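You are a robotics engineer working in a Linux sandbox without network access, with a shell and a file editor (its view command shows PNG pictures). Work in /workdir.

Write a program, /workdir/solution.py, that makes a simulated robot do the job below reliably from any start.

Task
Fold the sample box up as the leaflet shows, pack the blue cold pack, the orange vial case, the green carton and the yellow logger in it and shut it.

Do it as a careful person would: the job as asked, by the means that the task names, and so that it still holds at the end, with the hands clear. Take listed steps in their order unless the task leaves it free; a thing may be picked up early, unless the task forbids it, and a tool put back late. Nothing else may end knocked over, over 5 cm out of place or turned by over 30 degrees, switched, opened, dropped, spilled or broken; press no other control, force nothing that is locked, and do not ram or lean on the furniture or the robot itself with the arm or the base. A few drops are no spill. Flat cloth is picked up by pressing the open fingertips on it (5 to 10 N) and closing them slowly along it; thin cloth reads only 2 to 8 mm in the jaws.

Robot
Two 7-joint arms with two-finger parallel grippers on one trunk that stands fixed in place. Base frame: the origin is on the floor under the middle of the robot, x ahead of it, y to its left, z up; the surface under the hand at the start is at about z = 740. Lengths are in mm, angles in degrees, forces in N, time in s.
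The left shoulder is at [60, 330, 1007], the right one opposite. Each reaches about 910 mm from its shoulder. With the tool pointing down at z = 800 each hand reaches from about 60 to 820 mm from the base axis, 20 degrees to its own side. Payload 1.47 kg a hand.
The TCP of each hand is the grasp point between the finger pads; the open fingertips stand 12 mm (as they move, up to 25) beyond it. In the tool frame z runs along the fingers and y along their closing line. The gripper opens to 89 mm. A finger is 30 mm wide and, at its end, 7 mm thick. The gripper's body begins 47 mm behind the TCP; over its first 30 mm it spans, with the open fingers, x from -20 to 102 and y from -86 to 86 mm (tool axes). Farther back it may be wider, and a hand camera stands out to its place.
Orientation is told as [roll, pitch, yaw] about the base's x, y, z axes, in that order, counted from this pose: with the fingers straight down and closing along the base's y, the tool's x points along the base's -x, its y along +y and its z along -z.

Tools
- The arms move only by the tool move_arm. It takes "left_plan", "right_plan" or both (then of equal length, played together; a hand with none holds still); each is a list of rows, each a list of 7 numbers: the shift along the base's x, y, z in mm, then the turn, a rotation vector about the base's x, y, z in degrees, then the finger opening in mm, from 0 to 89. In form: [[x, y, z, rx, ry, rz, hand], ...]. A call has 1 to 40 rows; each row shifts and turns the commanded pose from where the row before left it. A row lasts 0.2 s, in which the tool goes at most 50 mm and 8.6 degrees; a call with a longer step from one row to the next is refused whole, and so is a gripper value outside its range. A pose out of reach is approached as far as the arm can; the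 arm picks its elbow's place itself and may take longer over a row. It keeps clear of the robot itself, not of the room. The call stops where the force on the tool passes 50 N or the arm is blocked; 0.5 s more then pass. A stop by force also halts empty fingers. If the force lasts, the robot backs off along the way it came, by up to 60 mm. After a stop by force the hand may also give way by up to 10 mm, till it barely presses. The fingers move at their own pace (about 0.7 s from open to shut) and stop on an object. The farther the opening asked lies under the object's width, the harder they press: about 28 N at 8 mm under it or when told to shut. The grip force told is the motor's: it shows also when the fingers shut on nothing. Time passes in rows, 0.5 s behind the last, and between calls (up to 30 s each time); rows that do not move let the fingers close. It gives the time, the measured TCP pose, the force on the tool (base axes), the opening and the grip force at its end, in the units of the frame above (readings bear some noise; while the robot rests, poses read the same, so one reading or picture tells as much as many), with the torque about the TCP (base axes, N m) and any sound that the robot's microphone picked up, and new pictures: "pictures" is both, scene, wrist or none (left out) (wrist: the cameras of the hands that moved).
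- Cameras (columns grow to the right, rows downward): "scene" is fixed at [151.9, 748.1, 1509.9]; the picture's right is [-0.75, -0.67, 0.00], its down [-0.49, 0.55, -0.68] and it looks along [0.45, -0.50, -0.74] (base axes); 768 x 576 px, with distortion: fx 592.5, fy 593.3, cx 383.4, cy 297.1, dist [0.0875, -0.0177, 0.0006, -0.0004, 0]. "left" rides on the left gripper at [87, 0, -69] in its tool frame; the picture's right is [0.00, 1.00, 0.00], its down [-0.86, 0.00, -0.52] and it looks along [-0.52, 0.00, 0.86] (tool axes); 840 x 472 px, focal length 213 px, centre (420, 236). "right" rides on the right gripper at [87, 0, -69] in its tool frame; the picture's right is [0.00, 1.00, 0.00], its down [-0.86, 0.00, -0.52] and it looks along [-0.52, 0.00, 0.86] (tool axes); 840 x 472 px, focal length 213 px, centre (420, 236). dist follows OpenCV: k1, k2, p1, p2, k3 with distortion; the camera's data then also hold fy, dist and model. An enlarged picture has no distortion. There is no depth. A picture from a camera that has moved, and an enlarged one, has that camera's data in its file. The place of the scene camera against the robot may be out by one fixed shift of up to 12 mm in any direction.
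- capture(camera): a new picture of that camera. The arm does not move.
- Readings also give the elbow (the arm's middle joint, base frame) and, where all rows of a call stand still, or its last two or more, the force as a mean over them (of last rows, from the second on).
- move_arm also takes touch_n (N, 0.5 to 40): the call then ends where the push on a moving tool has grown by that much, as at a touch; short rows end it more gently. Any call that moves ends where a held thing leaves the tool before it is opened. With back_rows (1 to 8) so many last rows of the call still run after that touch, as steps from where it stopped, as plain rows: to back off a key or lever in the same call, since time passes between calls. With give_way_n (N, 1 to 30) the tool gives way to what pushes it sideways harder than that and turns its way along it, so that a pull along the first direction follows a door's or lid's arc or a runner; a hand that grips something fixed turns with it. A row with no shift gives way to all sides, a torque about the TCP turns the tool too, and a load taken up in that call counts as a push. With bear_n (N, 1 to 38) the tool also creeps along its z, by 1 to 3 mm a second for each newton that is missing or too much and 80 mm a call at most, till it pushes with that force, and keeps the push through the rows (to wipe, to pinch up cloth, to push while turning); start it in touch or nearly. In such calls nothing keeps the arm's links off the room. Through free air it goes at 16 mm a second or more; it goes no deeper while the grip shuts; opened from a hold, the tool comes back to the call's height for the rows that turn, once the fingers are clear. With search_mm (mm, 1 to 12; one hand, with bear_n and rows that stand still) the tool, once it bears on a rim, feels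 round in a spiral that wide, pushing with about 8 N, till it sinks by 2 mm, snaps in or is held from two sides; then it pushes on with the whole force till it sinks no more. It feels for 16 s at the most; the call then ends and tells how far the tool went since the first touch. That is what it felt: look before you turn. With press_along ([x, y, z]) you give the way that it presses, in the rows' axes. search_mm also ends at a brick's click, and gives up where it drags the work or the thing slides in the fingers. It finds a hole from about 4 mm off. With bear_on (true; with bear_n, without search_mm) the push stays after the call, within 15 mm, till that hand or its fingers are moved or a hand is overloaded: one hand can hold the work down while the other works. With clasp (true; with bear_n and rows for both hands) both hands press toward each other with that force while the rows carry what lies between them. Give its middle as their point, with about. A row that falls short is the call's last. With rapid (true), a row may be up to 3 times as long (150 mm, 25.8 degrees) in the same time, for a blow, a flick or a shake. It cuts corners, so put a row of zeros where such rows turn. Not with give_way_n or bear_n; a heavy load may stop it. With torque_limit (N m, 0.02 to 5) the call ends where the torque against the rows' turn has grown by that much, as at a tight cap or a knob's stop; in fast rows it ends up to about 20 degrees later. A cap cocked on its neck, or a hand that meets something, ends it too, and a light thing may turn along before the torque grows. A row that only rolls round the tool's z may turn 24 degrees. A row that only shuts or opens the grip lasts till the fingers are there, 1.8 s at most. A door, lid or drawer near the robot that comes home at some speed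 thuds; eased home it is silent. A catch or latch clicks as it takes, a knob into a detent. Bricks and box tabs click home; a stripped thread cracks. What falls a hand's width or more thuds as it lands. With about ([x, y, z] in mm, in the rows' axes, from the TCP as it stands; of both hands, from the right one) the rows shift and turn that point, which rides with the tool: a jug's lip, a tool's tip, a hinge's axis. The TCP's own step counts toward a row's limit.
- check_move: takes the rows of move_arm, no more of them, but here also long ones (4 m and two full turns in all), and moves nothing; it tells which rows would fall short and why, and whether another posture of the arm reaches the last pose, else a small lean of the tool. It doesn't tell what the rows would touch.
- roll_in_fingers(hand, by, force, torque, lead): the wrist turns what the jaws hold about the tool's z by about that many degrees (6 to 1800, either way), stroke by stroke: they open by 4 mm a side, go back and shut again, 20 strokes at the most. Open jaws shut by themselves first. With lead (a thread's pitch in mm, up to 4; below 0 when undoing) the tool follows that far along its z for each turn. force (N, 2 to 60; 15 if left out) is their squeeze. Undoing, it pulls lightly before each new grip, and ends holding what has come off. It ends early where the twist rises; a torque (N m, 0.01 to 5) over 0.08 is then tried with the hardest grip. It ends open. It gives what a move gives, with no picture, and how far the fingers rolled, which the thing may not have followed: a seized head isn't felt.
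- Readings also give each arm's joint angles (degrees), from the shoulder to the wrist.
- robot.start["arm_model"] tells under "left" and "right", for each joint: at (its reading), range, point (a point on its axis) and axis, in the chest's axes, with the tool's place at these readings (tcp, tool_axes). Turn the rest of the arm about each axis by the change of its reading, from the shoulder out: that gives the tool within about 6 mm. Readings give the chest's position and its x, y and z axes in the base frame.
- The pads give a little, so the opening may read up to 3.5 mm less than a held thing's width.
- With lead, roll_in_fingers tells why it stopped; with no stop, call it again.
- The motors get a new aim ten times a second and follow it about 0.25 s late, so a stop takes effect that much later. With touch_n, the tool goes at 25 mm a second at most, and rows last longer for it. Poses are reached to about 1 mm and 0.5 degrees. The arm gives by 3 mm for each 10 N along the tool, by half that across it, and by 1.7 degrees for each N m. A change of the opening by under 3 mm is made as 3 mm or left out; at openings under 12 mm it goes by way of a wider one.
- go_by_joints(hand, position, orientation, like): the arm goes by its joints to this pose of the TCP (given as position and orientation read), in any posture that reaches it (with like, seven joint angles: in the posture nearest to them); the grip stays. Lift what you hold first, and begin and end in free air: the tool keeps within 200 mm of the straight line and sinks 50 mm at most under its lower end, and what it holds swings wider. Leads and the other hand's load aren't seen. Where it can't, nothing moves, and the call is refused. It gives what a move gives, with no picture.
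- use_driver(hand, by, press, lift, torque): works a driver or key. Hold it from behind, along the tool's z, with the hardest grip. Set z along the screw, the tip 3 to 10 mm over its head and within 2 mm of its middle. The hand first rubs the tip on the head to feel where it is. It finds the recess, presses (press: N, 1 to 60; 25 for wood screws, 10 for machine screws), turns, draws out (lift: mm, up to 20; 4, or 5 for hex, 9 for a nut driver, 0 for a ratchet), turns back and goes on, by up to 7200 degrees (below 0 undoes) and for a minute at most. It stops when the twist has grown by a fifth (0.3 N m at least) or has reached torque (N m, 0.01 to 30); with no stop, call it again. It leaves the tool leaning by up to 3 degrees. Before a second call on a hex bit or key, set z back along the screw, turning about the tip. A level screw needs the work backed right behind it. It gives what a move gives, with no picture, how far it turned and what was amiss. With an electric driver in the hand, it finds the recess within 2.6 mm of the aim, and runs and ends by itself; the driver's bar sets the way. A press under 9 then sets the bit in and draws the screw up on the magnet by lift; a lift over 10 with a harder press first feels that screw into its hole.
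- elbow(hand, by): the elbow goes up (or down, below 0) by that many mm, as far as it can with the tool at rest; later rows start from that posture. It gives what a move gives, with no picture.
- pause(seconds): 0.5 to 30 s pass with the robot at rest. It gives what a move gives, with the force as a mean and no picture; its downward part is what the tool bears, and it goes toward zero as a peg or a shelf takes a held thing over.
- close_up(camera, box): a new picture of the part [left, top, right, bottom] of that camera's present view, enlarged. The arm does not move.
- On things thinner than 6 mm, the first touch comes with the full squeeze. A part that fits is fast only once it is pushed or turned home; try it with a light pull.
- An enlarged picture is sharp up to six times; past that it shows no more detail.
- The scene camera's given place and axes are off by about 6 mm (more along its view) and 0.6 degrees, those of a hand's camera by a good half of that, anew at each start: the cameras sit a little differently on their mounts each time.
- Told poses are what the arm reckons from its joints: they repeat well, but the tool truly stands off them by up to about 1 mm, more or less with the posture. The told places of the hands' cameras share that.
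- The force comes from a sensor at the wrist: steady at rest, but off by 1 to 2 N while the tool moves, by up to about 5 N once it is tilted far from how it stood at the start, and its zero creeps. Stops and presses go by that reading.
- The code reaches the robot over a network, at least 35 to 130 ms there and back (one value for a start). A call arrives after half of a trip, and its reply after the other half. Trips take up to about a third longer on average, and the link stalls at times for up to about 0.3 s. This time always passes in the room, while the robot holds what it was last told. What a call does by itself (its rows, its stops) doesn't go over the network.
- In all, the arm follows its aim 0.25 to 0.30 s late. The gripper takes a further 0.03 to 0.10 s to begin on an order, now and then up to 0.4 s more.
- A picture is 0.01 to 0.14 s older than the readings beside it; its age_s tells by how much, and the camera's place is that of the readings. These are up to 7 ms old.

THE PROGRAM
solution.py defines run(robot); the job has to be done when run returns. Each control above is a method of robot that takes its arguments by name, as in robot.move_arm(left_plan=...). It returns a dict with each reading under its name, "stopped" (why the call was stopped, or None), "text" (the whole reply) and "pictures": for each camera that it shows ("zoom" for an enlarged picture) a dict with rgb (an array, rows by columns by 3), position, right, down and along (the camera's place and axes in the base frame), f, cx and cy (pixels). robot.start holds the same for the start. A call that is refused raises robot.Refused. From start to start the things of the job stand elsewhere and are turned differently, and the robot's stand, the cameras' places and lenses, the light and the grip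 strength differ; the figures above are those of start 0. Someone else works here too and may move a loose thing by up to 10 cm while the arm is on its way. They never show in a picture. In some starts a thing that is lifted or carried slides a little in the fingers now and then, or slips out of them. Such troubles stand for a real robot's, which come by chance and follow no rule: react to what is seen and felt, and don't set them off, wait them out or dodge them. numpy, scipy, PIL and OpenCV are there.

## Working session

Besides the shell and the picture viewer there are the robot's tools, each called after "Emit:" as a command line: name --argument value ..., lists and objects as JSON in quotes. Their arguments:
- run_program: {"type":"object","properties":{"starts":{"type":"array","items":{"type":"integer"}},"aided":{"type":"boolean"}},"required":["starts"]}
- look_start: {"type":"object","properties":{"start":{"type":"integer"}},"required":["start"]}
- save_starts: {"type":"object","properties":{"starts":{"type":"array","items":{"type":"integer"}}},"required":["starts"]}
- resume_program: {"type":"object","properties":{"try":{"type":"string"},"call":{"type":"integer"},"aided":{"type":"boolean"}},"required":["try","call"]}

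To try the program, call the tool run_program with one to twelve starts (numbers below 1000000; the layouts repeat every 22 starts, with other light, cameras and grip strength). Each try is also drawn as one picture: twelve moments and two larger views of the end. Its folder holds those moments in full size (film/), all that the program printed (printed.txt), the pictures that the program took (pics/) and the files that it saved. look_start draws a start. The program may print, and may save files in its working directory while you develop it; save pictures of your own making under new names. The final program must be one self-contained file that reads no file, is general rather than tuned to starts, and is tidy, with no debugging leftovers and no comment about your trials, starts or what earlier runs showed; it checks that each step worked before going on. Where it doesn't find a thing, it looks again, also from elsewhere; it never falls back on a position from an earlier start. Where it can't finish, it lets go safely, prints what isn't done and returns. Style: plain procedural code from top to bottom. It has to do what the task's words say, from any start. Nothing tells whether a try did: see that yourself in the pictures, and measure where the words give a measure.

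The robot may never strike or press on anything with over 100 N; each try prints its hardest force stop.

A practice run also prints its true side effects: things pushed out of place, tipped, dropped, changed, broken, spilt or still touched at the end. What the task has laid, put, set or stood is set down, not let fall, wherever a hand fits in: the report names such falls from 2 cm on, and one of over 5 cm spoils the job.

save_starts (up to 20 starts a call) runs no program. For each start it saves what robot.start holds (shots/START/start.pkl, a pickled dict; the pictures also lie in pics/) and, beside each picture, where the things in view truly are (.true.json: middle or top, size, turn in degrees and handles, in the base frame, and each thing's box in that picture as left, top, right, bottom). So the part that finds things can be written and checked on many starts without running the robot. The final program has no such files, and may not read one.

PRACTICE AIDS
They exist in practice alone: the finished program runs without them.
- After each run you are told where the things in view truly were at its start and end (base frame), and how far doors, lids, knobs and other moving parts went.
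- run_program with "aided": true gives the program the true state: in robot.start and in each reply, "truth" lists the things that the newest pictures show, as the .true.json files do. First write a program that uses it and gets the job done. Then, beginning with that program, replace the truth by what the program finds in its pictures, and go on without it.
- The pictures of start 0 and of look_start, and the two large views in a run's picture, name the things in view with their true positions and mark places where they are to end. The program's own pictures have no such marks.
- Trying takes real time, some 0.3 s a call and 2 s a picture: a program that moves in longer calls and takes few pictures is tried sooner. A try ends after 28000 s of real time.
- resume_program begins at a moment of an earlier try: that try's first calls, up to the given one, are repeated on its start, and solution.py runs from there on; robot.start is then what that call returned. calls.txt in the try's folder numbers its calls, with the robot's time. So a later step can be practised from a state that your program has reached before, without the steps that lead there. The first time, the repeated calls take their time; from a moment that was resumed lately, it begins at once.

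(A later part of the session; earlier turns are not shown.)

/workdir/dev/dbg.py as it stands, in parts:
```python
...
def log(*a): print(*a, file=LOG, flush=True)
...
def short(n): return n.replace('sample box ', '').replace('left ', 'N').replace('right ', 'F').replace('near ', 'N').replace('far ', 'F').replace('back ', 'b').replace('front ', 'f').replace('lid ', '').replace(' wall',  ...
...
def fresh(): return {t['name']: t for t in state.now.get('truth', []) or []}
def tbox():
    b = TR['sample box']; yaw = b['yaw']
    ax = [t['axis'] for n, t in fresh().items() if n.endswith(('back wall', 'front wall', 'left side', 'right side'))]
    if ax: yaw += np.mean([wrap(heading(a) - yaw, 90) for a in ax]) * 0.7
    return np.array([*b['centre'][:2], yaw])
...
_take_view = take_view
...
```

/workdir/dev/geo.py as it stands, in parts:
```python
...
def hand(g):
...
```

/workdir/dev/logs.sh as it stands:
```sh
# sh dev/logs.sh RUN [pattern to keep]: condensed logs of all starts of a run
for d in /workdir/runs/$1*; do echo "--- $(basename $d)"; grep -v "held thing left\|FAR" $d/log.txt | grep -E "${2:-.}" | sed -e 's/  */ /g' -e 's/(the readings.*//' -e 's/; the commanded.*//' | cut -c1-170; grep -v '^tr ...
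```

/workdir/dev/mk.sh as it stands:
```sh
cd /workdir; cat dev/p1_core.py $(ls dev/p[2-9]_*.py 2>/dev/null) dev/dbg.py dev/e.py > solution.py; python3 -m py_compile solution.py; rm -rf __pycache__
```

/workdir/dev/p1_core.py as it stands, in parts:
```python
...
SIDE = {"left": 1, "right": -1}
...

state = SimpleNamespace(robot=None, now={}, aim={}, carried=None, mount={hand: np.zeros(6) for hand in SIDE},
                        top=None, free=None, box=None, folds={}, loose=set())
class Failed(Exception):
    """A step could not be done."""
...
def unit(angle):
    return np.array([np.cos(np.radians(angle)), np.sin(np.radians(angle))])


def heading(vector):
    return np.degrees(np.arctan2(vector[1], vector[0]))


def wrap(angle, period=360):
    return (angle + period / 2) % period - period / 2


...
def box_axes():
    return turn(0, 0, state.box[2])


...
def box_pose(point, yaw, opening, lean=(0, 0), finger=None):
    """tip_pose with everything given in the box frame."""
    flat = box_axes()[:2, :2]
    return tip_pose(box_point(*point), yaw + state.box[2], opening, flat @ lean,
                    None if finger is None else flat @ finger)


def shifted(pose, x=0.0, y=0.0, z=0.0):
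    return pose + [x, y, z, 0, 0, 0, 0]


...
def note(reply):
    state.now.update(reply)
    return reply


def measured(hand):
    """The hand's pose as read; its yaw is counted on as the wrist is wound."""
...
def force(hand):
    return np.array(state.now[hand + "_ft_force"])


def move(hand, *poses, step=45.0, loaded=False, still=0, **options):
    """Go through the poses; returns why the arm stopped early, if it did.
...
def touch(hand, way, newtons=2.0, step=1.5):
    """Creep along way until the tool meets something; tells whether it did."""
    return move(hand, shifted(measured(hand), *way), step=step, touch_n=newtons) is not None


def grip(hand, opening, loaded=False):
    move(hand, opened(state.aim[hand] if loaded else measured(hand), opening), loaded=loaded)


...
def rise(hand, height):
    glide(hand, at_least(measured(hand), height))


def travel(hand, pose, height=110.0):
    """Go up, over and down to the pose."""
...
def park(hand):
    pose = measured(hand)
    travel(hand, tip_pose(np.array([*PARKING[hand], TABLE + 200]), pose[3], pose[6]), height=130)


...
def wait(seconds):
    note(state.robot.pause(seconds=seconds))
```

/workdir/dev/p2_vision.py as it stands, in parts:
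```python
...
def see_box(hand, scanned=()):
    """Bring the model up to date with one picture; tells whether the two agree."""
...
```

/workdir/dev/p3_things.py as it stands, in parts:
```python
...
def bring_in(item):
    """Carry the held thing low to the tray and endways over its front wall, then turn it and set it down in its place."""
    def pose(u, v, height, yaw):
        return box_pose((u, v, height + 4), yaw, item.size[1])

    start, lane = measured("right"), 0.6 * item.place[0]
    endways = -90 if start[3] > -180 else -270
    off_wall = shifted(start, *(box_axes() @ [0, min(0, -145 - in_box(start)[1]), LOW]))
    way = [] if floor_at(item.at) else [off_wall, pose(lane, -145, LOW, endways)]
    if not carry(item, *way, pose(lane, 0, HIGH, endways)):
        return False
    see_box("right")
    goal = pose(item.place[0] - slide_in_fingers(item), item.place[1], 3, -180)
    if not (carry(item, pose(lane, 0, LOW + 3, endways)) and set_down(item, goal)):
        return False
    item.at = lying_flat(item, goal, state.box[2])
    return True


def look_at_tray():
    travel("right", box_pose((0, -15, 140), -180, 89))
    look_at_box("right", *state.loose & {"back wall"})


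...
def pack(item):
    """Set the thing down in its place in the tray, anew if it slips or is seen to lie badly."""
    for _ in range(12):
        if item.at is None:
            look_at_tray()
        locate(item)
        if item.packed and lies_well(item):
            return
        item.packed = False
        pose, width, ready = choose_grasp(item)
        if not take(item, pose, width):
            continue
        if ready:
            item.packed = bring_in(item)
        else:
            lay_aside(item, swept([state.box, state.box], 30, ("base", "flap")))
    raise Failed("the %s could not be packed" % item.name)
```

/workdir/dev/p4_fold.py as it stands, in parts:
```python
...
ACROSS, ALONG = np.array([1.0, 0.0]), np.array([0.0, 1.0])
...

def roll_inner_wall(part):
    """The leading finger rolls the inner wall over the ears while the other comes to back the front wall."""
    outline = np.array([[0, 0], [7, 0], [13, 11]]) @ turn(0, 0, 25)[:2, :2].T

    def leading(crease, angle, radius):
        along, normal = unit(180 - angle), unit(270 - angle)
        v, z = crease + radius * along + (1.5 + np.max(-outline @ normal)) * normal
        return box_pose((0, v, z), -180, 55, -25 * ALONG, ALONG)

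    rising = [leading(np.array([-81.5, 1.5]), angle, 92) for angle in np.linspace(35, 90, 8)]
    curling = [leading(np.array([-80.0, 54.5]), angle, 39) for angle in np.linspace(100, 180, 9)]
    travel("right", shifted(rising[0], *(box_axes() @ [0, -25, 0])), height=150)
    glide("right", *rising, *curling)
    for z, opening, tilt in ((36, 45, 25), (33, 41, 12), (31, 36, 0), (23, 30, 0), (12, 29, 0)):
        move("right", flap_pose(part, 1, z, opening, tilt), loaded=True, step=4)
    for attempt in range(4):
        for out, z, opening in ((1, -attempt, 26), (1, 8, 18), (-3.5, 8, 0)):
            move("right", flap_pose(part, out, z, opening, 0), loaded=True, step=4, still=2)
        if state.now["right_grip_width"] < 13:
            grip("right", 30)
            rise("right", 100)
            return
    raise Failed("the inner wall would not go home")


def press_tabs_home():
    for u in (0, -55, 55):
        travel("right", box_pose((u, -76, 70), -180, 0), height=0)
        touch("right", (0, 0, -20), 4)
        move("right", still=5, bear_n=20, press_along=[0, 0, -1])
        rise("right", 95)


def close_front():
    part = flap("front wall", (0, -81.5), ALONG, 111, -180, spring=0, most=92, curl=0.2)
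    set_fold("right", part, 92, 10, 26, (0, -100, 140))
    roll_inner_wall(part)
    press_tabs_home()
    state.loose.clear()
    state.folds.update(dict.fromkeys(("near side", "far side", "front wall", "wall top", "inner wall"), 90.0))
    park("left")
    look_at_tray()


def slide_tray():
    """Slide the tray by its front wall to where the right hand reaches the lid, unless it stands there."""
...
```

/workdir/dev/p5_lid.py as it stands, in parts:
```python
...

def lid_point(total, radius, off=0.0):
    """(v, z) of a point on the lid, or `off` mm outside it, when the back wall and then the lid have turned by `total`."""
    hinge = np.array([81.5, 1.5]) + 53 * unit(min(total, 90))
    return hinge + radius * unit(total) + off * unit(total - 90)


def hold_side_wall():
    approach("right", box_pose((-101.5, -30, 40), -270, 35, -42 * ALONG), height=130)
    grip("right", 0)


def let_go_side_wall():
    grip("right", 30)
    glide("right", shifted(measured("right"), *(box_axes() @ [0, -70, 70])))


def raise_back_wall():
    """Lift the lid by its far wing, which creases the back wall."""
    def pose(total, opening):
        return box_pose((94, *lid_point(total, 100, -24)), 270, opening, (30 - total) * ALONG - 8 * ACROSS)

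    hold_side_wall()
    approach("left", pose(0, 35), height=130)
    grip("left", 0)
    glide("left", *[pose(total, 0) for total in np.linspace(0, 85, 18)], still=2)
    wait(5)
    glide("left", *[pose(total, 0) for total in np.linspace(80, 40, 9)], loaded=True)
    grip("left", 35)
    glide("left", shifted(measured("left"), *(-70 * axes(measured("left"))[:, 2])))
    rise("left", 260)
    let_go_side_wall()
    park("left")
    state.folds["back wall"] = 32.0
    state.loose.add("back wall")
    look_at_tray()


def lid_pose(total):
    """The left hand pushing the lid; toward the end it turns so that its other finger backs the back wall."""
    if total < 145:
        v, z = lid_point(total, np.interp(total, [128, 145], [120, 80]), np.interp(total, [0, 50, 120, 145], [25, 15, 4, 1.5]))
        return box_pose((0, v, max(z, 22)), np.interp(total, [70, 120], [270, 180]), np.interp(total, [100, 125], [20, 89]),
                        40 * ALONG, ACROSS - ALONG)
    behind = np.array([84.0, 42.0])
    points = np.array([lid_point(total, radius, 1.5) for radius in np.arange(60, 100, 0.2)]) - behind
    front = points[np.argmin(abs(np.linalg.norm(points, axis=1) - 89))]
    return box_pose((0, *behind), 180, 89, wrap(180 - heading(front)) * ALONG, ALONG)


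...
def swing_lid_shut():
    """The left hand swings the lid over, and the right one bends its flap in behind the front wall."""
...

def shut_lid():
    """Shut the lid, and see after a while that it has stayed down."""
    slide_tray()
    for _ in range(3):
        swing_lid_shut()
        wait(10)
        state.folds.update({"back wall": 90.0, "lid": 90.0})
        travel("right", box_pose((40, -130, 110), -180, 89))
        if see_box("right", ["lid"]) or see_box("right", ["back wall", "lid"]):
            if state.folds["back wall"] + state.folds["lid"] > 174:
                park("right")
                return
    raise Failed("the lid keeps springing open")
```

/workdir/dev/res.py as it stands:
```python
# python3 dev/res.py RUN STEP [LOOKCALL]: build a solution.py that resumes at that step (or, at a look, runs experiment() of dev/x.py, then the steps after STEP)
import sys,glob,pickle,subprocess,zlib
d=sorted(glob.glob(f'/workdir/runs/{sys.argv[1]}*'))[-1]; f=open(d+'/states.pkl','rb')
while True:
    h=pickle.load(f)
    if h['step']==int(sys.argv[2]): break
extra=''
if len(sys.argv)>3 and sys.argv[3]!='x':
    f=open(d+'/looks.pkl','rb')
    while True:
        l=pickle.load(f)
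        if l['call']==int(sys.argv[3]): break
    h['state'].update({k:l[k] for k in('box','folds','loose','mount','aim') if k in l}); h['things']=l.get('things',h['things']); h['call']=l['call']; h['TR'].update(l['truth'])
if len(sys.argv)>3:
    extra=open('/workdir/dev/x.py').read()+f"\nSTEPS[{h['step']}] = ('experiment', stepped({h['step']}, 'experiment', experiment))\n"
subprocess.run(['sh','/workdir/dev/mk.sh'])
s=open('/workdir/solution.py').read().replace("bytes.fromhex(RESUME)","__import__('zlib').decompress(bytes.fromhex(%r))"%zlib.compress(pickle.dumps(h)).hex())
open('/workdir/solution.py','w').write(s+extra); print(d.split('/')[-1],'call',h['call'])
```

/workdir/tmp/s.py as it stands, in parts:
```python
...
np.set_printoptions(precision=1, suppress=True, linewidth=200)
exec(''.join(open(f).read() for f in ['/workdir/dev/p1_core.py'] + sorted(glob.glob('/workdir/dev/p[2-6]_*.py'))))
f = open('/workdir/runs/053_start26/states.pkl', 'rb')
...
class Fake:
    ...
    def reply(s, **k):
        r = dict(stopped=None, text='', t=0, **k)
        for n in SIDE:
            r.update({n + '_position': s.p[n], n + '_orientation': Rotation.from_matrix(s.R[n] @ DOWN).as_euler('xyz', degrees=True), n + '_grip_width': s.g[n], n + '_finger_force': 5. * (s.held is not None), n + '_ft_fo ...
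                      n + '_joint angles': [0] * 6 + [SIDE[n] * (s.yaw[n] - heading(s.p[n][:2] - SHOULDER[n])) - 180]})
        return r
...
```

```bash
cd /workdir && python3 - <<'E'
def edit(p, *pairs):
    s=open(p).read()
    for a,b in pairs:
        assert a in s, a
        s=s.replace(a,b)
    open(p,'w').write(s)
edit('dev/p1_core.py',
 ('aim={}, carried=None,','aim={}, carried=None, clicked=False,'),
 ('''    state.now.update(reply)
''','''    state.now.update(reply)
    state.clicked |= bool(re.search(r"heard:.*click", reply.get("text", "")))
'''))
s=open('dev/p4_fold.py').read()
a=s.index('def press_tabs_home'); b=s.index('def close_front')
s=s[:a]+'''def press_tabs_home():
    """Pinch the wall and stroke it down, which leads the tabs into their slots, then press on its top; till they are heard to click."""
    for _ in range(4):
        glide("right", box_pose((0, -78, 34), -180, 22))
        grip("right", 0)
        move("right", still=6, bear_n=26, press_along=[0, 0, -1])
        move("right", shifted(measured("right"), z=14))
        grip("right", 30)
        rise("right", 105)
        glide("right", box_pose((0, -77, 72), -180, 0), still=2)
        touch("right", (0, 0, -22), 4)
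        move("right", still=6, bear_n=28, press_along=[0, 0, -1])
        rise("right", 125)
        if state.clicked:
            return
        grip("right", 22)
    raise Failed("the tabs would not click into their slots")


'''+s[b:]
open('dev/p4_fold.py','w').write(s)
edit('dev/p4_fold.py',
 ('''            grip("right", 30)
            rise("right", 100)
            return
    raise Failed("the inner''','''            grip("right", 22)
            return
    raise Failed("the inner'''),
 ('''    roll_inner_wall(part)
''','''    state.clicked = False
    roll_inner_wall(part)
'''))
edit('dev/p3_things.py',
 ('''    see_box("right")
    goal''','''    goal'''),
 ('''        if item.at is None:
            look_at_tray()''','''        if not item.packed:
            look_at_tray()'''))
edit('dev/p5_lid.py',
 ('''    glide("right", shifted(measured("right"), *(box_axes() @ [0, -70, 70])))
''','''    glide("right", *[shifted(measured("right"), *(box_axes() @ [0, v, 70])) for v in (-70, -115)])
'''),
 ('''    state.loose.add("back wall")
    look_at_tray()
''','''    state.loose.add("back wall")
'''))
s=open('dev/p5_lid.py').read()
a=s.index('def shut_lid')
s=s[:a]+'''def lid_is_down():
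    """Look whether the lid lies shut, stands ajar or has sprung wide open."""
    for height in (110, 170, 230):
        travel("right", box_pose((40, -140, height), -180, 89))
        for angle, scanned in ((90.0, ["lid"]), (55.0, ["back wall", "lid"])):
            state.folds.update({"back wall": angle, "lid": angle})
            if see_box("right", scanned):
                return state.folds["back wall"] + state.folds["lid"] > 174
    raise Failed("the lid could not be made out")


def shut_lid():
    """Shut the lid, and see after a while that it has stayed down."""
    for _ in range(3):
        slide_tray()
        swing_lid_shut()
        wait(10)
        if lid_is_down():
            park("right")
            return
    raise Failed("the lid keeps springing open")
'''
open('dev/p5_lid.py','w').write(s)
E
cat > dev/x.py <<'E'
_g = glide
def glide(hand, *p, **k):
    _g(hand, *p, **k)
    f = sys._getframe(1)
    if f.f_code.co_name == 'swing_lid_shut':
        _take_view('right'); log('  g', hand[0], 'box', tbox(), 'FL', box_axes().T @ force('left'), 'FR', box_axes().T @ force('right'), ' '.join(f"{short(n)}{t['now']:.0f}" for n, t in fresh().items() if short(n) in ('b', 'lid', 'flap', 'NW', 'FW')))
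def experiment():
    for h in SIDE: state.aim[h] = measured(h)
    log('down?', lid_is_down(), state.box)
    shut_lid()
E
python3 dev/res.py 063_start59 9 333
```

```text
063_start59 call 333
```

Emit:
resume_program --try "063_start59" --call 342 --aided true

```text
start 59: the program ran to its end; ended at 993 s after 115 calls; force stops 0; side effects: none; picture: runs/067_start59/film.png
truly, at the start (base frame, mm): sample box middle [618.0, 61.0, 741.0], turned 14.0 degrees; blue cold pack middle [573.0, -275.0, 750.0], turned -154.0 degrees; sample box inside top [618.0, 62.0, 743.0], turned 14.0 degrees; orange vial case middle [832.0, -109.0, 751.0], turned 53.0 degrees; green carton middle [712.0, -212.0, 751.0], turned -51.0 degrees; yellow logger middle [678.0, -340.0, 749.0], turned -115.0 degrees; sample box left back ear middle [468.0, 134.0, 741.0], turned to 0.0 degrees (shut 90.0, open 0.0); sample box left side middle [494.0, 30.0, 741.0], turned to 0.0 degrees (shut 90.0, open 0.0); sample box back wall middle [592.0, 166.0, 741.0], turned to -0.0 degrees (shut 90.0, open 0.0); sample box left lid wing middle [453.0, 241.0, 741.0], turned to 0.0 degrees (shut 90.0, open 0.0); sample box left front ear middle [520.0, -74.0, 741.0], turned to -0.0 degrees (shut 90.0, open 0.0); sample box lid middle [568.0, 266.0, 741.0], turned to 0.0 degrees (shut 90.0, open 0.0); sample box front wall middle [644.0, -44.0, 741.0], turned to -0.0 degrees (shut 90.0, open 0.0); sample box wall top middle [652.0, -73.0, 741.0], turned to -0.0 degrees (shut 90.0, open 0.0); sample box inner wall middle [659.0, -102.0, 741.0], turned to -0.0 degrees (shut 90.0, open 0.0); sample box right back ear middle [717.0, 196.0, 741.0], turned to 0.0 degrees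 (shut 90.0, open 0.0)
truly, at the end (base frame, mm): sample box middle [525.0, -26.0, 741.0], turned 0.0 degrees; blue cold pack middle [482.0, 17.0, 753.0], turned 178.0 degrees; sample box inside top [525.0, -24.0, 743.0], turned 0.0 degrees; orange vial case middle [568.0, -46.0, 754.0], turned 0.0 degrees; green carton middle [478.0, -52.0, 754.0], turned -2.0 degrees; yellow logger middle [572.0, 21.0, 752.0], turned -92.0 degrees; sample box lid flap middle [525.0, 62.0, 942.0], turned to 63.0 degrees (shut 90.0, open 0.0); sample box right lid wing middle [619.0, 66.0, 859.0], turned to 97.6 degrees (shut 90.0, open 0.0); sample box wall top middle [524.0, -104.0, 795.0], turned to 89.7 degrees (shut 90.0, open 0.0); sample box lid middle [525.0, 87.0, 857.0], turned to 45.8 degrees (shut 90.0, open 0.0); sample box right side middle [626.0, -26.0, 768.0], turned to 90.9 degrees (shut 90.0, open 0.0); sample box inner wall middle [524.0, -101.0, 768.0], turned to 89.6 degrees (shut 90.0, open 0.0); sample box front wall middle [524.0, -108.0, 768.0], turned to 89.5 degrees (shut 90.0, open 0.0); sample box left lid wing middle [431.0, 67.0, 859.0], turned to 97.7 degrees (shut 90.0, open 0.0); sample box right back ear middle [597.0, 52.0, 768.0], turned to 90.7 degrees (shut 90.0, open 0.0); sample box back wall middle [525.0, 74.0, 761.0], turned to 47.6 degrees (shut 90.0, open 0.0)
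truly, parts that move: sample box left back ear turns from 90 (shut) to 0 (open) degrees: 0 at the start, 0 to 102.1 on the way, 90.9 at the end; sample box left side turns from 90 (shut) to 0 (open) degrees: 0 at the start, 0 to 90.5 on the way, 90.4 at the end; sample box back wall turns from 90 (shut) to 0 (open) degrees: -0 at the start, -0 to 90.5 on the way, 47.6 at the end; sample box left lid wing turns from 90 (shut) to 0 (open) degrees: 0 at the start, 0 to 99.7 on the way, 97.7 at the end; sample box left front ear turns from 90 (shut) to 0 (open) degrees: -0 at the start, -0 to -0 on the way, -0 at the end; sample box lid turns from 90 (shut) to 0 (open) degrees: 0 at the start, 0 to 85.6 on the way, 45.8 at the end; sample box front wall turns from 90 (shut) to 0 (open) degrees: -0 at the start, -0 to 89.6 on the way, 89.5 at the end; sample box wall top turns from 90 (shut) to 0 (open) degrees: -0 at the start, -0 to 91.9 on the way, 89.7 at the end
Stopped: the lid keeps springing open. Not done: experiment.
```

```bash
cd /workdir && sh dev/logs.sh 067 | head -62
```

```text
--- 067_start59
 look#335 r BAD n51/65 a[ 0 1862] err[-50. 150.6 -5.9] b90 FW99/96 flap56/55 lid58/52 NW102/96
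 look#336 r ok n174/217 a[0 0] err[-0.4 0.3 0.1] b49 FW99/96 flap56/55 lid53/52 NW96/96
down? False [562.6 107.3 18.2]
 look#342 r ok n202/257 a[0 0] err[ 0.6 -0. 0.3] b45 FW178/96 flap56/56 lid51/47 NW102/96
 look#344 r ok n399/434 a[0 0] err[1.6 2.2 0.3] b48/46 FW96 flap56/56 lid44/47 NW218/96
 g l box [528. 107. -1.1] FL [ 0.2 9.3 18. ] FR [ 0.2 -4.3 0.5] lid59 flap56 NW96 FW98 b64
 look#352 r ok n342/438 a[308 0] err[1.2 3. 0.3] b113/64 FW99/98 flap73/56 lid10/58 NW116/96
 g l box [525. 8. 0.4] FL [-0.3 1.6 2.9] FR [ 0.2 -0.6 0. ] b64 lid59 NW96 flap56 FW98
 look#355 r BAD n172/224 a[ 0 8104] err[ 0.8 61.4 -0. ] b87/64 FW99/98 flap55/56 lid69/59 NW530/96
 g r box [526. 5. 1.1] FL [-0.6 2.6 0.4] FR [ 0.1 -2.4 2.4] b52 lid65 flap91
 g l box [526. 4. 1.1] FL [-1.2 6.1 9.3] FR [ 0.6 -2.9 1.9] b52 lid66 flap91
 g r box [525. -10. 0.7] FL [0. 1.5 1.8] FR [ 0.3 -0.3 -0.2] b55 lid64 flap70 FW98 NW96
 g l box [524. -29. 0.4] FL [-0.1 1. 1.4] FR [ 0.5 -0.3 -0.3] b57 flap69 lid62 FW98 NW96
 g l box [524. -29. 0.4] FL [-0.2 0.1 0. ] FR [ 0.4 -0.2 -0.2] lid52 flap69 FW98 NW96 b52
 look#371 r BAD n63/88 a[ 0 4232] err[-31.6 188.7 14.9] b90/49 FW99/98 flap56/69 lid58/50 NW102
 look#372 r ok n270/300 a[0 0] err[-0.2 0.4 0.2] b49/49 FW148/98 flap56/69 lid51/50 NW102
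 look#378 r ok n195/252 a[0 0] err[-0.2 0.3 0.4] b65 FW179/98 flap56/68 lid30/48 NW102/96
 look#380 r BAD n237/289 a[ 22 5374] err[ 1.6 30. 0.4] b65/46 FW109 flap54/68 lid53/48 NW118/96
 look#380 r ok n395/420 a[0 0] err[1.8 3. 0.3] b48/46 FW98 flap70/68 lid45/48 NW104/96
 g l box [526. 110. -0.7] FL [ 0.7 7.6 15.2] FR [ 0.1 -3.7 0.3] lid60 flap68 NW96 FW98 b63
 look#388 r ok n389/496 a[0 0] err[1.5 3.4 0.3] b64/64 FW97/98 flap72/68 lid57/59 NW126/97
 g l box [521. 6. 0.] FL [0.2 0.7 0.6] FR [ 0.1 -0.5 0.1] b63 lid59 NW96 flap68 FW98
 look#391 r BAD n127/181 a[ 0 14152] err[ 0.8 62.1 -0.3] b91/63 FW98/98 flap70/68 lid71/59 NW104/96
 g r box [522. 4. 0.4] FL [-0.4 2.6 0.4] FR [ 0.9 -1.7 2.1] b52 lid66 flap93 FW98
 g l box [522. 4. 0.4] FL [-1. 5.4 8.1] FR [ 1. -2.5 2.1] b51 lid66 flap92 FW98
 g r box [519. -8. -0.7] FL [-0.3 1.4 1.7] FR [ 0.2 -0.4 0.1] b55 lid64 flap70 FW98 NW96
 g l box [518. -27. -1.8] FL [0.3 1.5 2.1] FR [ 0.2 -0.2 -0.1] b57 flap69 lid62 FW98
 g l box [518. -28. -1.8] FL [-0.3 0.1 -0.1] FR [ 0.2 -0.1 -0.3] lid52 flap69 FW98 NW96 b52
 look#407 r BAD n71/102 a[ 0 5779] err[-21.5 155.1 18.8] b90/49 FW98/98 flap70/69 lid58/50 NW104
 look#408 r ok n260/303 a[0 0] err[0.2 0.9 0.6] b50/49 FW142/98 flap70/69 lid49/50 NW104
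 look#414 r ok n197/239 a[0 0] err[-1.3 -0.1 0. ] b64 FW179/98 flap70/68 lid30/48 NW104/96
 look#416 r ok n375/410 a[0 0] err[0.9 2.7 0.1] b56/46 FW121 flap81/68 lid52/48 NW119/96
 g l box [527. 108. -1.1] FL [ 1.1 7.9 16.8] FR [-0.3 -4.5 0.3] lid60 flap68 NW97 FW98 b64
 look#424 r ok n380/436 a[309 0] err[0.1 2.3 0.2] b98/64 FW98/98 flap119/68 lid35/59 NW119/98
 g l box [523. 9. 0.] FL [0. 0.5 0.6] FR [-0. -0.2 -0.4] b63 lid59 NW98 flap68 FW98
 look#427 r BAD n148/214 a[ 0 7996] err[ 1.8 62.3 -0.1] b87/63 FW98/98 flap70/68 lid69/59 NW104/98
 g r box [526. 7. 0.7] FL [0.1 2.2 0.6] FR [ 0.5 -1.5 2.3] b52 lid66 flap93
 g l box [526. 6. 0.7] FL [-1.2 6. 9.6] FR [ 0.5 -2.8 1.9] b52 lid66 flap93
 g r box [524. -6. 0.7] FL [0. 1.2 1.2] FR [ 0.2 -0.4 -0.4] b56 lid63 flap70 FW98 NW98
 g l box [525. -26. 0.] FL [-0.2 0.7 1.3] FR [ 0.2 -0.2 -0.3] b58 flap69 lid62 FW98 NW98
 g l box [525. -26. 0.] FL [-0.4 0.3 0.1] FR [ 0.1 -0.2 -0.3] lid52 flap69 FW98 NW98 b52
 look#443 r BAD n71/102 a[ 0 5982] err[-19.8 154. 14.2] b90/49 FW98/98 flap70/69 lid58/50 NW104
 look#444 r ok n268/301 a[0 0] err[-0.7 0.2 0. ] b49/49 FW149/98 flap70/69 lid51/50 NW104
FAILED shut_lid:1297 < experiment:1491 the lid keeps springing open
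Stopped: the lid keeps springing open. Not done: experiment.
```

```bash
cd /workdir && python3 - <<'E'
s=open('dev/p5_lid.py').read()
s=s.replace('''def lid_point(total, radius, off=0.0):
    """(v, z) of a point on the lid, or `off` mm outside it, when the back wall and then the lid have turned by `total`."""
    hinge = np.array([81.5, 1.5]) + 53 * unit(min(total, 90))
''','''def lid_point(total, radius, off=0.0, back=90):
    """(v, z) of a point on the lid, or `off` mm outside it, when it has turned by `total` and the back wall by `back` at most."""
    hinge = np.array([81.5, 1.5]) + 53 * unit(min(total, back))
''')
a=s.index('def lid_pose'); b=s.index('def lid_is_down')
s=s[:a]+'''def push_pose(total):
    """The left hand pushing the lid; it turns and opens on the way, to go over into the straddle."""
    v, z = lid_point(total, np.interp(total, [128, 145], [120, 80]), np.interp(total, [0, 50, 120, 145], [25, 15, 4, 1.5]))
    return box_pose((0, v, max(z, 22)), np.interp(total, [70, 120], [270, 180]), np.interp(total, [100, 125], [20, 89]),
                    40 * ALONG, ACROSS - ALONG)


def straddle_pose(total, back=90):
    """The left hand with one finger on the lid and the other behind the back wall."""
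    behind = np.array([81.5, 1.5]) + 40.5 * unit(back) + 2.5 * unit(back - 90)
    points = np.array([lid_point(total, radius, 1.5, back) for radius in np.arange(60, 100, 0.2)]) - behind
    front = points[np.argmin(abs(np.linalg.norm(points, axis=1) - 89))]
    return box_pose((0, *behind), 180, 89, wrap(180 - heading(front)) * ALONG, ALONG)


def tuck_pose(v, z, lean):
    return box_pose((0, v, z), -270, 50, -lean * ALONG)


def swing_lid_over():
    """Push the lid, which first stands the back wall up and then bends at its own crease."""
    hold_side_wall()
    travel("left", shifted(push_pose(15), y=70), height=240)
    glide("left", *map(push_pose, np.arange(15, 129, 4)), still=2)
    let_go_side_wall()
    state.folds.update({"back wall": 90.0, "lid": 38.0})
    state.loose.add("lid")
    see_box("right")
    glide("left", *map(push_pose, np.linspace(131, 143, 5)))


def swing_sprung_lid_over():
    """A lid that is creased already would bend too soon, so the back wall is pushed up, against the right hand."""
    travel("right", tuck_pose(-115, 22, 35))
    glide("right", tuck_pose(-97, 22, 35), step=6)
    travel("left", shifted(straddle_pose(115, 60), y=70), height=240)
    glide("left", *[straddle_pose(back + 55, back) for back in np.linspace(60, 90, 9)], step=10, still=2)
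    glide("left", *map(straddle_pose, (148, 151, 154)), still=2)
    glide("right", tuck_pose(-140, 30, 35), tuck_pose(-150, 100, 30))


def tuck_lid_in():
    """The left hand brings the lid down while the right one bends its flap in behind the front wall."""
    glide("left", *map(straddle_pose, np.linspace(146, 160, 6)), still=2)
    state.folds.update({"back wall": 90.0, "lid": 70.0})
    see_box("right")
    travel("right", tuck_pose(-122, 72, 0), height=95)
    glide("right", tuck_pose(-105, 67, 0), tuck_pose(-93, 61, 5), tuck_pose(-80, 60, 14), step=6, still=2)
    glide("left", *map(straddle_pose, (162, 164, 166, 167)), still=2)
    glide("right", tuck_pose(-110, 70, 14), tuck_pose(-150, 100, 30))
    glide("left", *map(straddle_pose, np.linspace(170, 180.5, 6)), still=2)
    wait(20)
    down = measured("left")
    glide("left", shifted(down, y=4, z=10), shifted(down, y=4, z=100), step=15)
    park("left")


'''+s[b:]
s=s.replace('''    for _ in range(3):
        slide_tray()
        swing_lid_shut()
''','''    for swing in (swing_lid_over, swing_sprung_lid_over, swing_sprung_lid_over):
        slide_tray()
        swing()
        tuck_lid_in()
''')
s=s.replace('''    glide("left", *map(straddle_pose, (148, 151, 154)), still=2)
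''','')
open('dev/p5_lid.py','w').write(s)
E
cat > dev/x.py <<'E'
_g = glide
def glide(hand, *p, **k):
    _g(hand, *p, **k)
    f = sys._getframe(1)
    if f.f_code.co_name in ('swing_sprung_lid_over', 'tuck_lid_in'):
        _take_view('right'); log('  g', hand[0], 'box', tbox(), 'FL', box_axes().T @ force('left'), 'FR', box_axes().T @ force('right'), ' '.join(f"{short(n)}{t['now']:.0f}" for n, t in fresh().items() if short(n) in ('b', 'lid', 'flap', 'NW', 'FW')))
def experiment():
    for h in SIDE: state.aim[h] = measured(h)
    log('down?', lid_is_down(), state.box)
    slide_tray(); swing_sprung_lid_over(); tuck_lid_in(); wait(10)
    log('down?', lid_is_down(), state.box)
    swing_sprung_lid_over(); tuck_lid_in(); wait(10)
    log('down?', lid_is_down(), state.box)
E
python3 dev/res.py 063_start59 9 333
```

```text
063_start59 call 333
```

Emit:
resume_program --try "063_start59" --call 342 --aided true

```text
start 59: the program ran to its end; ended at 866 s after 65 calls; force stops 0; side effects: none; picture: runs/068_start59/film.png
truly, at the start (base frame, mm): sample box middle [618.0, 61.0, 741.0], turned 14.0 degrees; blue cold pack middle [573.0, -275.0, 750.0], turned -154.0 degrees; sample box inside top [618.0, 62.0, 743.0], turned 14.0 degrees; orange vial case middle [832.0, -109.0, 751.0], turned 53.0 degrees; green carton middle [712.0, -212.0, 751.0], turned -51.0 degrees; yellow logger middle [678.0, -340.0, 749.0], turned -115.0 degrees; sample box left back ear middle [468.0, 134.0, 741.0], turned to 0.0 degrees (shut 90.0, open 0.0); sample box left side middle [494.0, 30.0, 741.0], turned to 0.0 degrees (shut 90.0, open 0.0); sample box back wall middle [592.0, 166.0, 741.0], turned to -0.0 degrees (shut 90.0, open 0.0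); sample box left lid wing middle [453.0, 241.0, 741.0], turned to 0.0 degrees (shut 90.0, open 0.0); sample box left front ear middle [520.0, -74.0, 741.0], turned to -0.0 degrees (shut 90.0, open 0.0); sample box lid middle [568.0, 266.0, 741.0], turned to 0.0 degrees (shut 90.0, open 0.0); sample box front wall middle [644.0, -44.0, 741.0], turned to -0.0 degrees (shut 90.0, open 0.0); sample box wall top middle [652.0, -73.0, 741.0], turned to -0.0 degrees (shut 90.0, open 0.0); sample box inner wall middle [659.0, -102.0, 741.0], turned to -0.0 degrees (shut 90.0, open 0.0); sample box right back ear middle [717.0, 196.0, 741.0], turned to 0.0 degrees (shut 90.0, open 0.0)
truly, at the end (base frame, mm): sample box middle [519.0, -100.0, 741.0], turned -1.0 degrees; blue cold pack middle [477.0, -59.0, 753.0], turned 176.0 degrees; sample box inside top [519.0, -98.0, 743.0], turned -1.0 degrees; orange vial case middle [561.0, -125.0, 754.0], turned -1.0 degrees; green carton middle [472.0, -129.0, 754.0], turned -4.0 degrees; yellow logger middle [568.0, -61.0, 752.0], turned -93.0 degrees; sample box wall top middle [517.0, -178.0, 795.0], turned to 90.1 degrees (shut 90.0, open 0.0); sample box right side middle [621.0, -102.0, 768.0], turned to 89.6 degrees (shut 90.0, open 0.0); sample box inner wall middle [518.0, -174.0, 768.0], turned to 89.2 degrees (shut 90.0, open 0.0); sample box right lid wing middle [616.0, -18.0, 857.0], turned to 95.7 degrees (shut 90.0, open 0.0); sample box front wall middle [517.0, -181.0, 768.0], turned to 89.5 degrees (shut 90.0, open 0.0); sample box lid flap middle [521.0, -29.0, 937.0], turned to 68.9 degrees (shut 90.0, open 0.0); sample box lid middle [522.0, 5.0, 857.0], turned to 50.0 degrees (shut 90.0, open 0.0);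 sample box right back ear middle [593.0, -23.0, 768.0], turned to 90.7 degrees (shut 90.0, open 0.0); sample box back wall middle [522.0, 0.0, 762.0], turned to 49.1 degrees (shut 90.0, open 0.0); sample box left side middle [418.0, -97.0, 768.0], turned to 90.0 degrees (shut 90.0, open 0.0)
truly, parts that move: sample box left back ear turns from 90 (shut) to 0 (open) degrees: 0 at the start, 0 to 104.5 on the way, 90.9 at the end; sample box left side turns from 90 (shut) to 0 (open) degrees: 0 at the start, 0 to 90 on the way, 90 at the end; sample box back wall turns from 90 (shut) to 0 (open) degrees: -0 at the start, -0 to 67.8 on the way, 49.1 at the end; sample box left lid wing turns from 90 (shut) to 0 (open) degrees: 0 at the start, 0 to 95.6 on the way, 95.5 at the end; sample box left front ear turns from 90 (shut) to 0 (open) degrees: -0 at the start, -0 to -0 on the way, -0 at the end; sample box lid turns from 90 (shut) to 0 (open) degrees: 0 at the start, 0 to 75.2 on the way, 50 at the end; sample box front wall turns from 90 (shut) to 0 (open) degrees: -0 at the start, -0 to 90.5 on the way, 89.5 at the end; sample box wall top turns from 90 (shut) to 0 (open) degrees: -0 at the start, -0 to 91.7 on the way, 90.1 at the end
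The box is folded, packed and shut.
```

```bash
cd /workdir && sh dev/logs.sh 068 | head -24
```

```text
--- 068_start59
 look#335 r BAD n51/65 a[ 0 1938] err[-50.2 150.6 -5.9] b90/51 FW99 flap56/55 lid58/52 NW102/96
 look#336 r ok n177/218 a[0 0] err[-0.4 0.3 0.1] b50/51 FW99 flap56/55 lid53/52 NW96/96
down? False [562.6 107.3 18.2]
 look#342 r ok n201/251 a[0 0] err[0.5 0.3 0.2] b41 FW180/96 flap56/55 lid57/46 NW102/96
 g r box [525. 112. 0.4] FL [0. 0. 0.] FR [ 0.2 -0.7 -0.1] b46 lid46 NW96 flap55
 g l box [530. 103. 0.] FL [-4.6 16.7 29.8] FR [ 0.6 -9.1 1.6] lid58 b67 NW96 flap55
 g r box [525. 60. 0.7] FL [-0.1 1.4 0.7] FR [-0. -0.6 -0.4] b67 lid57 flap56 FW96 NW96
 g l box [525. 32. 0.7] FL [0.1 1. 1.2] FR [ 0.3 -0.3 -0.4] b66 lid57 flap56 FW96 NW96
 look#353 r ok n53/71 a[0 0] err[ -0.9 104.4 -0.4] b145/66 FW124/96 flap129/56 lid4/57 NW122/96
 g r box [523. 16. -0.7] FL [-0.3 4.4 -0.6] FR [ 0.5 -3.2 2.9] lid69 b38 flap108 FW96 NW96
 g l box [523. 15. -0.4] FL [-1.2 2.2 1.8] FR [ 0.9 -1.7 0.7] lid75 b31 flap95 FW96 NW96
 g r box [523. 15. -0.4] FL [-0.1 0. 0. ] FR [ 0.6 -0.7 -0.2] lid52 b49 flap70 FW96 NW96
 g l box [523. 15. -0.4] FL [-0.4 0.6 0.3] FR [ 0.2 -0.5 -0.1] b56 lid54 flap69 FW96 NW96
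 g l box [523. 15. -0.4] FL [-0.3 -0.1 0. ] FR [ 0.4 -0.5 -0.1] lid52 flap69 FW96 NW96 b52
 look#369 r BAD n70/82 a[ 0 4180] err[-32.9 206.7 14.5] b90/48 FW99/96 flap56/69 lid58/49 NW102/96
 look#370 r ok n280/309 a[0 0] err[0. 0.3 0.2] b48/48 FW148/96 flap56/69 lid50/49 NW102/96
down? False [523. 15.3 -0.2]
 g r box [523. 15. -0.4] FL [-0.1 -0.2 0. ] FR [ 0.2 -0.4 -0.3] b48 lid49 NW96 flap69
 g l box [528. 4. -1.1] FL [-5.1 19.7 32.4] FR [ 1.1 -11.1 1.8] lid57 b67 NW96 flap69
 g r box [522. -37. 0.] FL [0.1 1. 0.6] FR [ 0.4 -0.6 0.1] b68 lid56 flap69 FW96 NW96
 g l box [523. -62. 0.] FL [-0.8 2. 3.2] FR [ 0.2 -0.5 0. ] b67 lid57 flap69 FW96 NW96
 look#381 r BAD n56/92 a[ 0 8722] err[ 0.2 70.2 -0.8] b90/67 FW118/96 flap119/69 lid68/57 NW117/96
 g r box [521. -64. -0.4] FL [-0.1 3.5 1.7] FR [ 1.6 -2.3 1.9] b55 lid63 flap93 FW96
```

```bash
cd /workdir && python3 - <<'E'
s=open('dev/p5_lid.py').read()
s=s.replace('''def lid_point(total, radius, off=0.0, back=90):
    """(v, z) of a point on the lid, or `off` mm outside it, when it has turned by `total` and the back wall by `back` at most."""
    hinge = np.array([81.5, 1.5]) + 53 * unit(min(total, back))
''','''def lid_point(total, radius, off=0.0):
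    """(v, z) of a point on the lid, or `off` mm outside it, when the back wall and then the lid have turned by `total`."""
    hinge = np.array([81.5, 1.5]) + 53 * unit(min(total, 90))
''')
s=s.replace('straddle_pose(total, back=90)','straddle_pose(total)').replace('np.array([81.5, 1.5]) + 40.5 * unit(back) + 2.5 * unit(back - 90)','np.array([84.0, 42.0])').replace('1.5, back)','1.5)')
a=s.index('def swing_sprung_lid_over'); b=s.index('def tuck_lid_in')
s=s[:a]+'''def swing_sprung_lid_over():
    """A lid that is creased already would bend too soon, so the back wall is pushed up, with the right hand backing the tray."""
    def pose(v, opening):
        return box_pose((0, v, 42), 180, opening, 72 * ALONG, ALONG)

    travel("right", tuck_pose(-115, 22, 35))
    glide("right", tuck_pose(-97, 22, 35), step=6)
    travel("left", pose(180, 0), height=240)
    glide("left", pose(90, 0), pose(89, 20), pose(87, 55), *map(straddle_pose, np.linspace(112, 146, 9)), step=8, still=2)
    glide("right", tuck_pose(-140, 30, 35), tuck_pose(-150, 100, 30))


'''+s[b:]
open('dev/p5_lid.py','w').write(s)
E
python3 dev/res.py 063_start59 9 333
```

```text
063_start59 call 333
```

Emit:
resume_program --try "063_start59" --call 342 --aided true

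```text
start 59: the program ran to its end; ended at 873 s after 63 calls; force stops 0; side effects: none; picture: runs/069_start59/film.png
truly, at the start (base frame, mm): sample box middle [618.0, 61.0, 741.0], turned 14.0 degrees; blue cold pack middle [573.0, -275.0, 750.0], turned -154.0 degrees; sample box inside top [618.0, 62.0, 743.0], turned 14.0 degrees; orange vial case middle [832.0, -109.0, 751.0], turned 53.0 degrees; green carton middle [712.0, -212.0, 751.0], turned -51.0 degrees; yellow logger middle [678.0, -340.0, 749.0], turned -115.0 degrees; sample box left back ear middle [468.0, 134.0, 741.0], turned to 0.0 degrees (shut 90.0, open 0.0); sample box left side middle [494.0, 30.0, 741.0], turned to 0.0 degrees (shut 90.0, open 0.0); sample box back wall middle [592.0, 166.0, 741.0], turned to -0.0 degrees (shut 90.0, open 0.0); sample box left lid wing middle [453.0, 241.0, 741.0], turned to 0.0 degrees (shut 90.0, open 0.0); sample box left front ear middle [520.0, -74.0, 741.0], turned to -0.0 degrees (shut 90.0, open 0.0); sample box lid middle [568.0, 266.0, 741.0], turned to 0.0 degrees (shut 90.0, open 0.0); sample box front wall middle [644.0, -44.0, 741.0], turned to -0.0 degrees (shut 90.0, open 0.0); sample box wall top middle [652.0, -73.0, 741.0], turned to -0.0 degrees (shut 90.0, open 0.0); sample box inner wall middle [659.0, -102.0, 741.0], turned to -0.0 degrees (shut 90.0, open 0.0); sample box right back ear middle [717.0, 196.0, 741.0], turned to 0.0 degrees (shut 90.0, open 0.0)
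truly, at the end (base frame, mm): sample box middle [524.0, 109.0, 741.0], turned 1.0 degrees; sample box wall top middle [525.0, 31.0, 794.0], turned to 90.8 degrees (shut 90.0, open 0.0); sample box front wall middle [525.0, 27.0, 768.0], turned to 89.5 degrees (shut 90.0, open 0.0); sample box inner wall middle [525.0, 34.0, 768.0], turned to 88.4 degrees (shut 90.0, open 0.0); sample box lid flap middle [525.0, 39.0, 770.0], turned to 86.7 degrees (shut 90.0, open 0.0); sample box lid middle [524.0, 116.0, 794.0], turned to 93.0 degrees (shut 90.0, open 0.0); sample box right lid wing middle [619.0, 115.0, 773.0], turned to 95.8 degrees (shut 90.0, open 0.0); sample box right side middle [626.0, 111.0, 768.0], turned to 89.5 degrees (shut 90.0, open 0.0); sample box left lid wing middle [429.0, 111.0, 773.0], turned to 95.6 degrees (shut 90.0, open 0.0); sample box left side middle [422.0, 107.0, 768.0], turned to 90.0 degrees (shut 90.0, open 0.0); sample box right back ear middle [595.0, 189.0, 768.0], turned to 89.5 degrees (shut 90.0, open 0.0); sample box back wall middle [522.0, 192.0, 768.0], turned to 87.7 degrees (shut 90.0, open 0.0); leaflet middle [913.0, 211.0, 873.0], turned -93.0 degrees
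truly, parts that move: sample box left back ear turns from 90 (shut) to 0 (open) degrees: 0 at the start, 0 to 89.5 on the way, 89.5 at the end; sample box left side turns from 90 (shut) to 0 (open) degrees: 0 at the start, 0 to 90 on the way, 90 at the end; sample box back wall turns from 90 (shut) to 0 (open) degrees: -0 at the start, -0 to 87.7 on the way, 87.7 at the end; sample box left lid wing turns from 90 (shut) to 0 (open) degrees: 0 at the start, 0 to 95.6 on the way, 95.6 at the end; sample box left front ear turns from 90 (shut) to 0 (open) degrees: -0 at the start, -0 to -0 on the way, -0 at the end; sample box lid turns from 90 (shut) to 0 (open) degrees: 0 at the start, 0 to 93 on the way, 93 at the end; sample box front wall turns from 90 (shut) to 0 (open) degrees: -0 at the start, -0 to 89.7 on the way, 89.5 at the end; sample box wall top turns from 90 (shut) to 0 (open) degrees: -0 at the start, -0 to 92 on the way, 90.8 at the end
The box is folded, packed and shut.
```

```bash
cd /workdir && sh dev/logs.sh 069 | head -34
```

```text
--- 069_start59
 look#335 r BAD n52/65 a[ 0 1842] err[-49.8 150.9 -5.9] b90/51 FW99 flap56/55 lid58/52 NW102/96
 look#336 r ok n176/224 a[0 0] err[-0.2 -0.1 0.1] b51/51 FW99 flap56/55 lid53/52 NW98/96
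down? False [562.8 106.9 18.2]
 look#342 r ok n208/259 a[0 0] err[-0.2 0.1 0.5] b41 FW178/96 flap56/55 lid57/47 NW102/96
 g r box [525. 112. 0.] FL [-0.2 0. 0. ] FR [ 0.2 -0.6 -0.4] b46 lid47 NW96 flap55
 g l box [524. 110. 0.7] FL [-0.8 1.6 0.2] FR [ 0.4 -1.1 0. ] lid62 b84 flap56 NW96
 g r box [524. 109. 0.7] FL [-0.1 0.6 0.4] FR [ 0.3 -0.3 -0.4] lid63 b83 flap56 FW96 NW96
 g l box [524. 109. 0.7] FL [0.1 0.2 0.6] FR [ 0.4 -0.4 -0.3] lid74 b86 flap56 FW96 NW96
 look#353 r ok n212/262 a[0 0] err[0.1 2.1 0.2] b86/86 FW85/96 flap53/56 lid74/74 NW89/96
 g r box [524. 110. 0.7] FL [-0.3 1.5 3.1] FR [-0.2 -2.2 -1.8] flap103 lid74 b86 FW96 NW96
 g l box [524. 110. 1.1] FL [-0.5 1.4 2.8] FR [ 0.7 -2.8 -1.4] flap104 lid80 b86 FW96 NW96
 g r box [524. 110. 1.1] FL [-0.3 1.1 1.3] FR [ 0.3 -0.5 0. ] lid81 b87 flap93 FW96 NW96
 g l box [524. 110. 1.1] FL [-0.1 0.3 0.4] FR [ 0.3 -0.5 -0.1] lid93 b88 NW96 flap87
 g l box [524. 110. 1.1] FL [-0.2 0.2 0.1] FR [ 0.2 -0.4 -0.2] lid93 flap87 b88 NW96
 look#369 r ok n366/416 a[0 0] err[-0.8 -0.3 0.2] b88/88 FW99/96 flap56/87 lid115/93 NW102/96
down? True [523.2 109.7 1.3]
 g r box [524. 110. 1.1] FL [-0.2 0.1 0.1] FR [ 0.2 -0.5 -0.1] flap87 lid93 NW96 b88
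 g l box [524. 109. 1.1] FL [-0.1 0. 0. ] FR [ 0.1 -0.5 0. ] flap87 b88 lid93 NW96
 g r box [524. 109. 1.1] FL [0. 0.3 0.1] FR [ 0.3 -0.5 -0.1] b88 lid93 NW96 flap87
 g l box [524. 109. 1.1] FL [-0.2 0.2 0. ] FR [ 0.4 -0.5 -0.1] lid93 b88 NW96 flap87
 look#380 r ok n164/206 a[0 0] err[0.1 1.7 0.4] b90/88 FW99 flap56/87 lid70/93 NW102/96
 g r box [524. 109. 1.1] FL [0. 0.3 0. ] FR [ 0.4 -0.3 0. ] lid93 flap87 b88 NW96
 g l box [524. 109. 1.1] FL [0. 0.3 0. ] FR [ 0.3 -0.4 -0.1] lid93 flap87 b88 NW96
 g r box [524. 109. 1.1] FL [0. 0. 0.] FR [ 0.1 -0.1 0.1] lid93 b88 NW96 flap87
 g l box [524. 109. 1.1] FL [0.3 0.2 0.6] FR [ 0.3 -0.3 0. ] lid93 b88 NW96 flap87
 g l box [524. 109. 1.1] FL [-0.1 0.1 0.1] FR [ 0.1 -0.2 -0.1] lid93 flap87 b88 NW96
 look#396 r ok n372/426 a[0 0] err[-0.4 -0.5 0.3] b88/88 FW99/96 flap56/87 lid114/93 NW102/96
down? True [523.6 108.5 1.4]
#396 t873 == 9 box[523.6 108.5 1.4] b88 f90 inner88 NbE90 NfE90 NW96 NS90 lid93 flap87 FbE90 FfE90 FW96 FS90 top91
The box is folded, packed and shut.
```

```bash
cd /workdir && sh dev/mk.sh && cp dev/p*.py dev/bak8/
```

```text
(no output)
```

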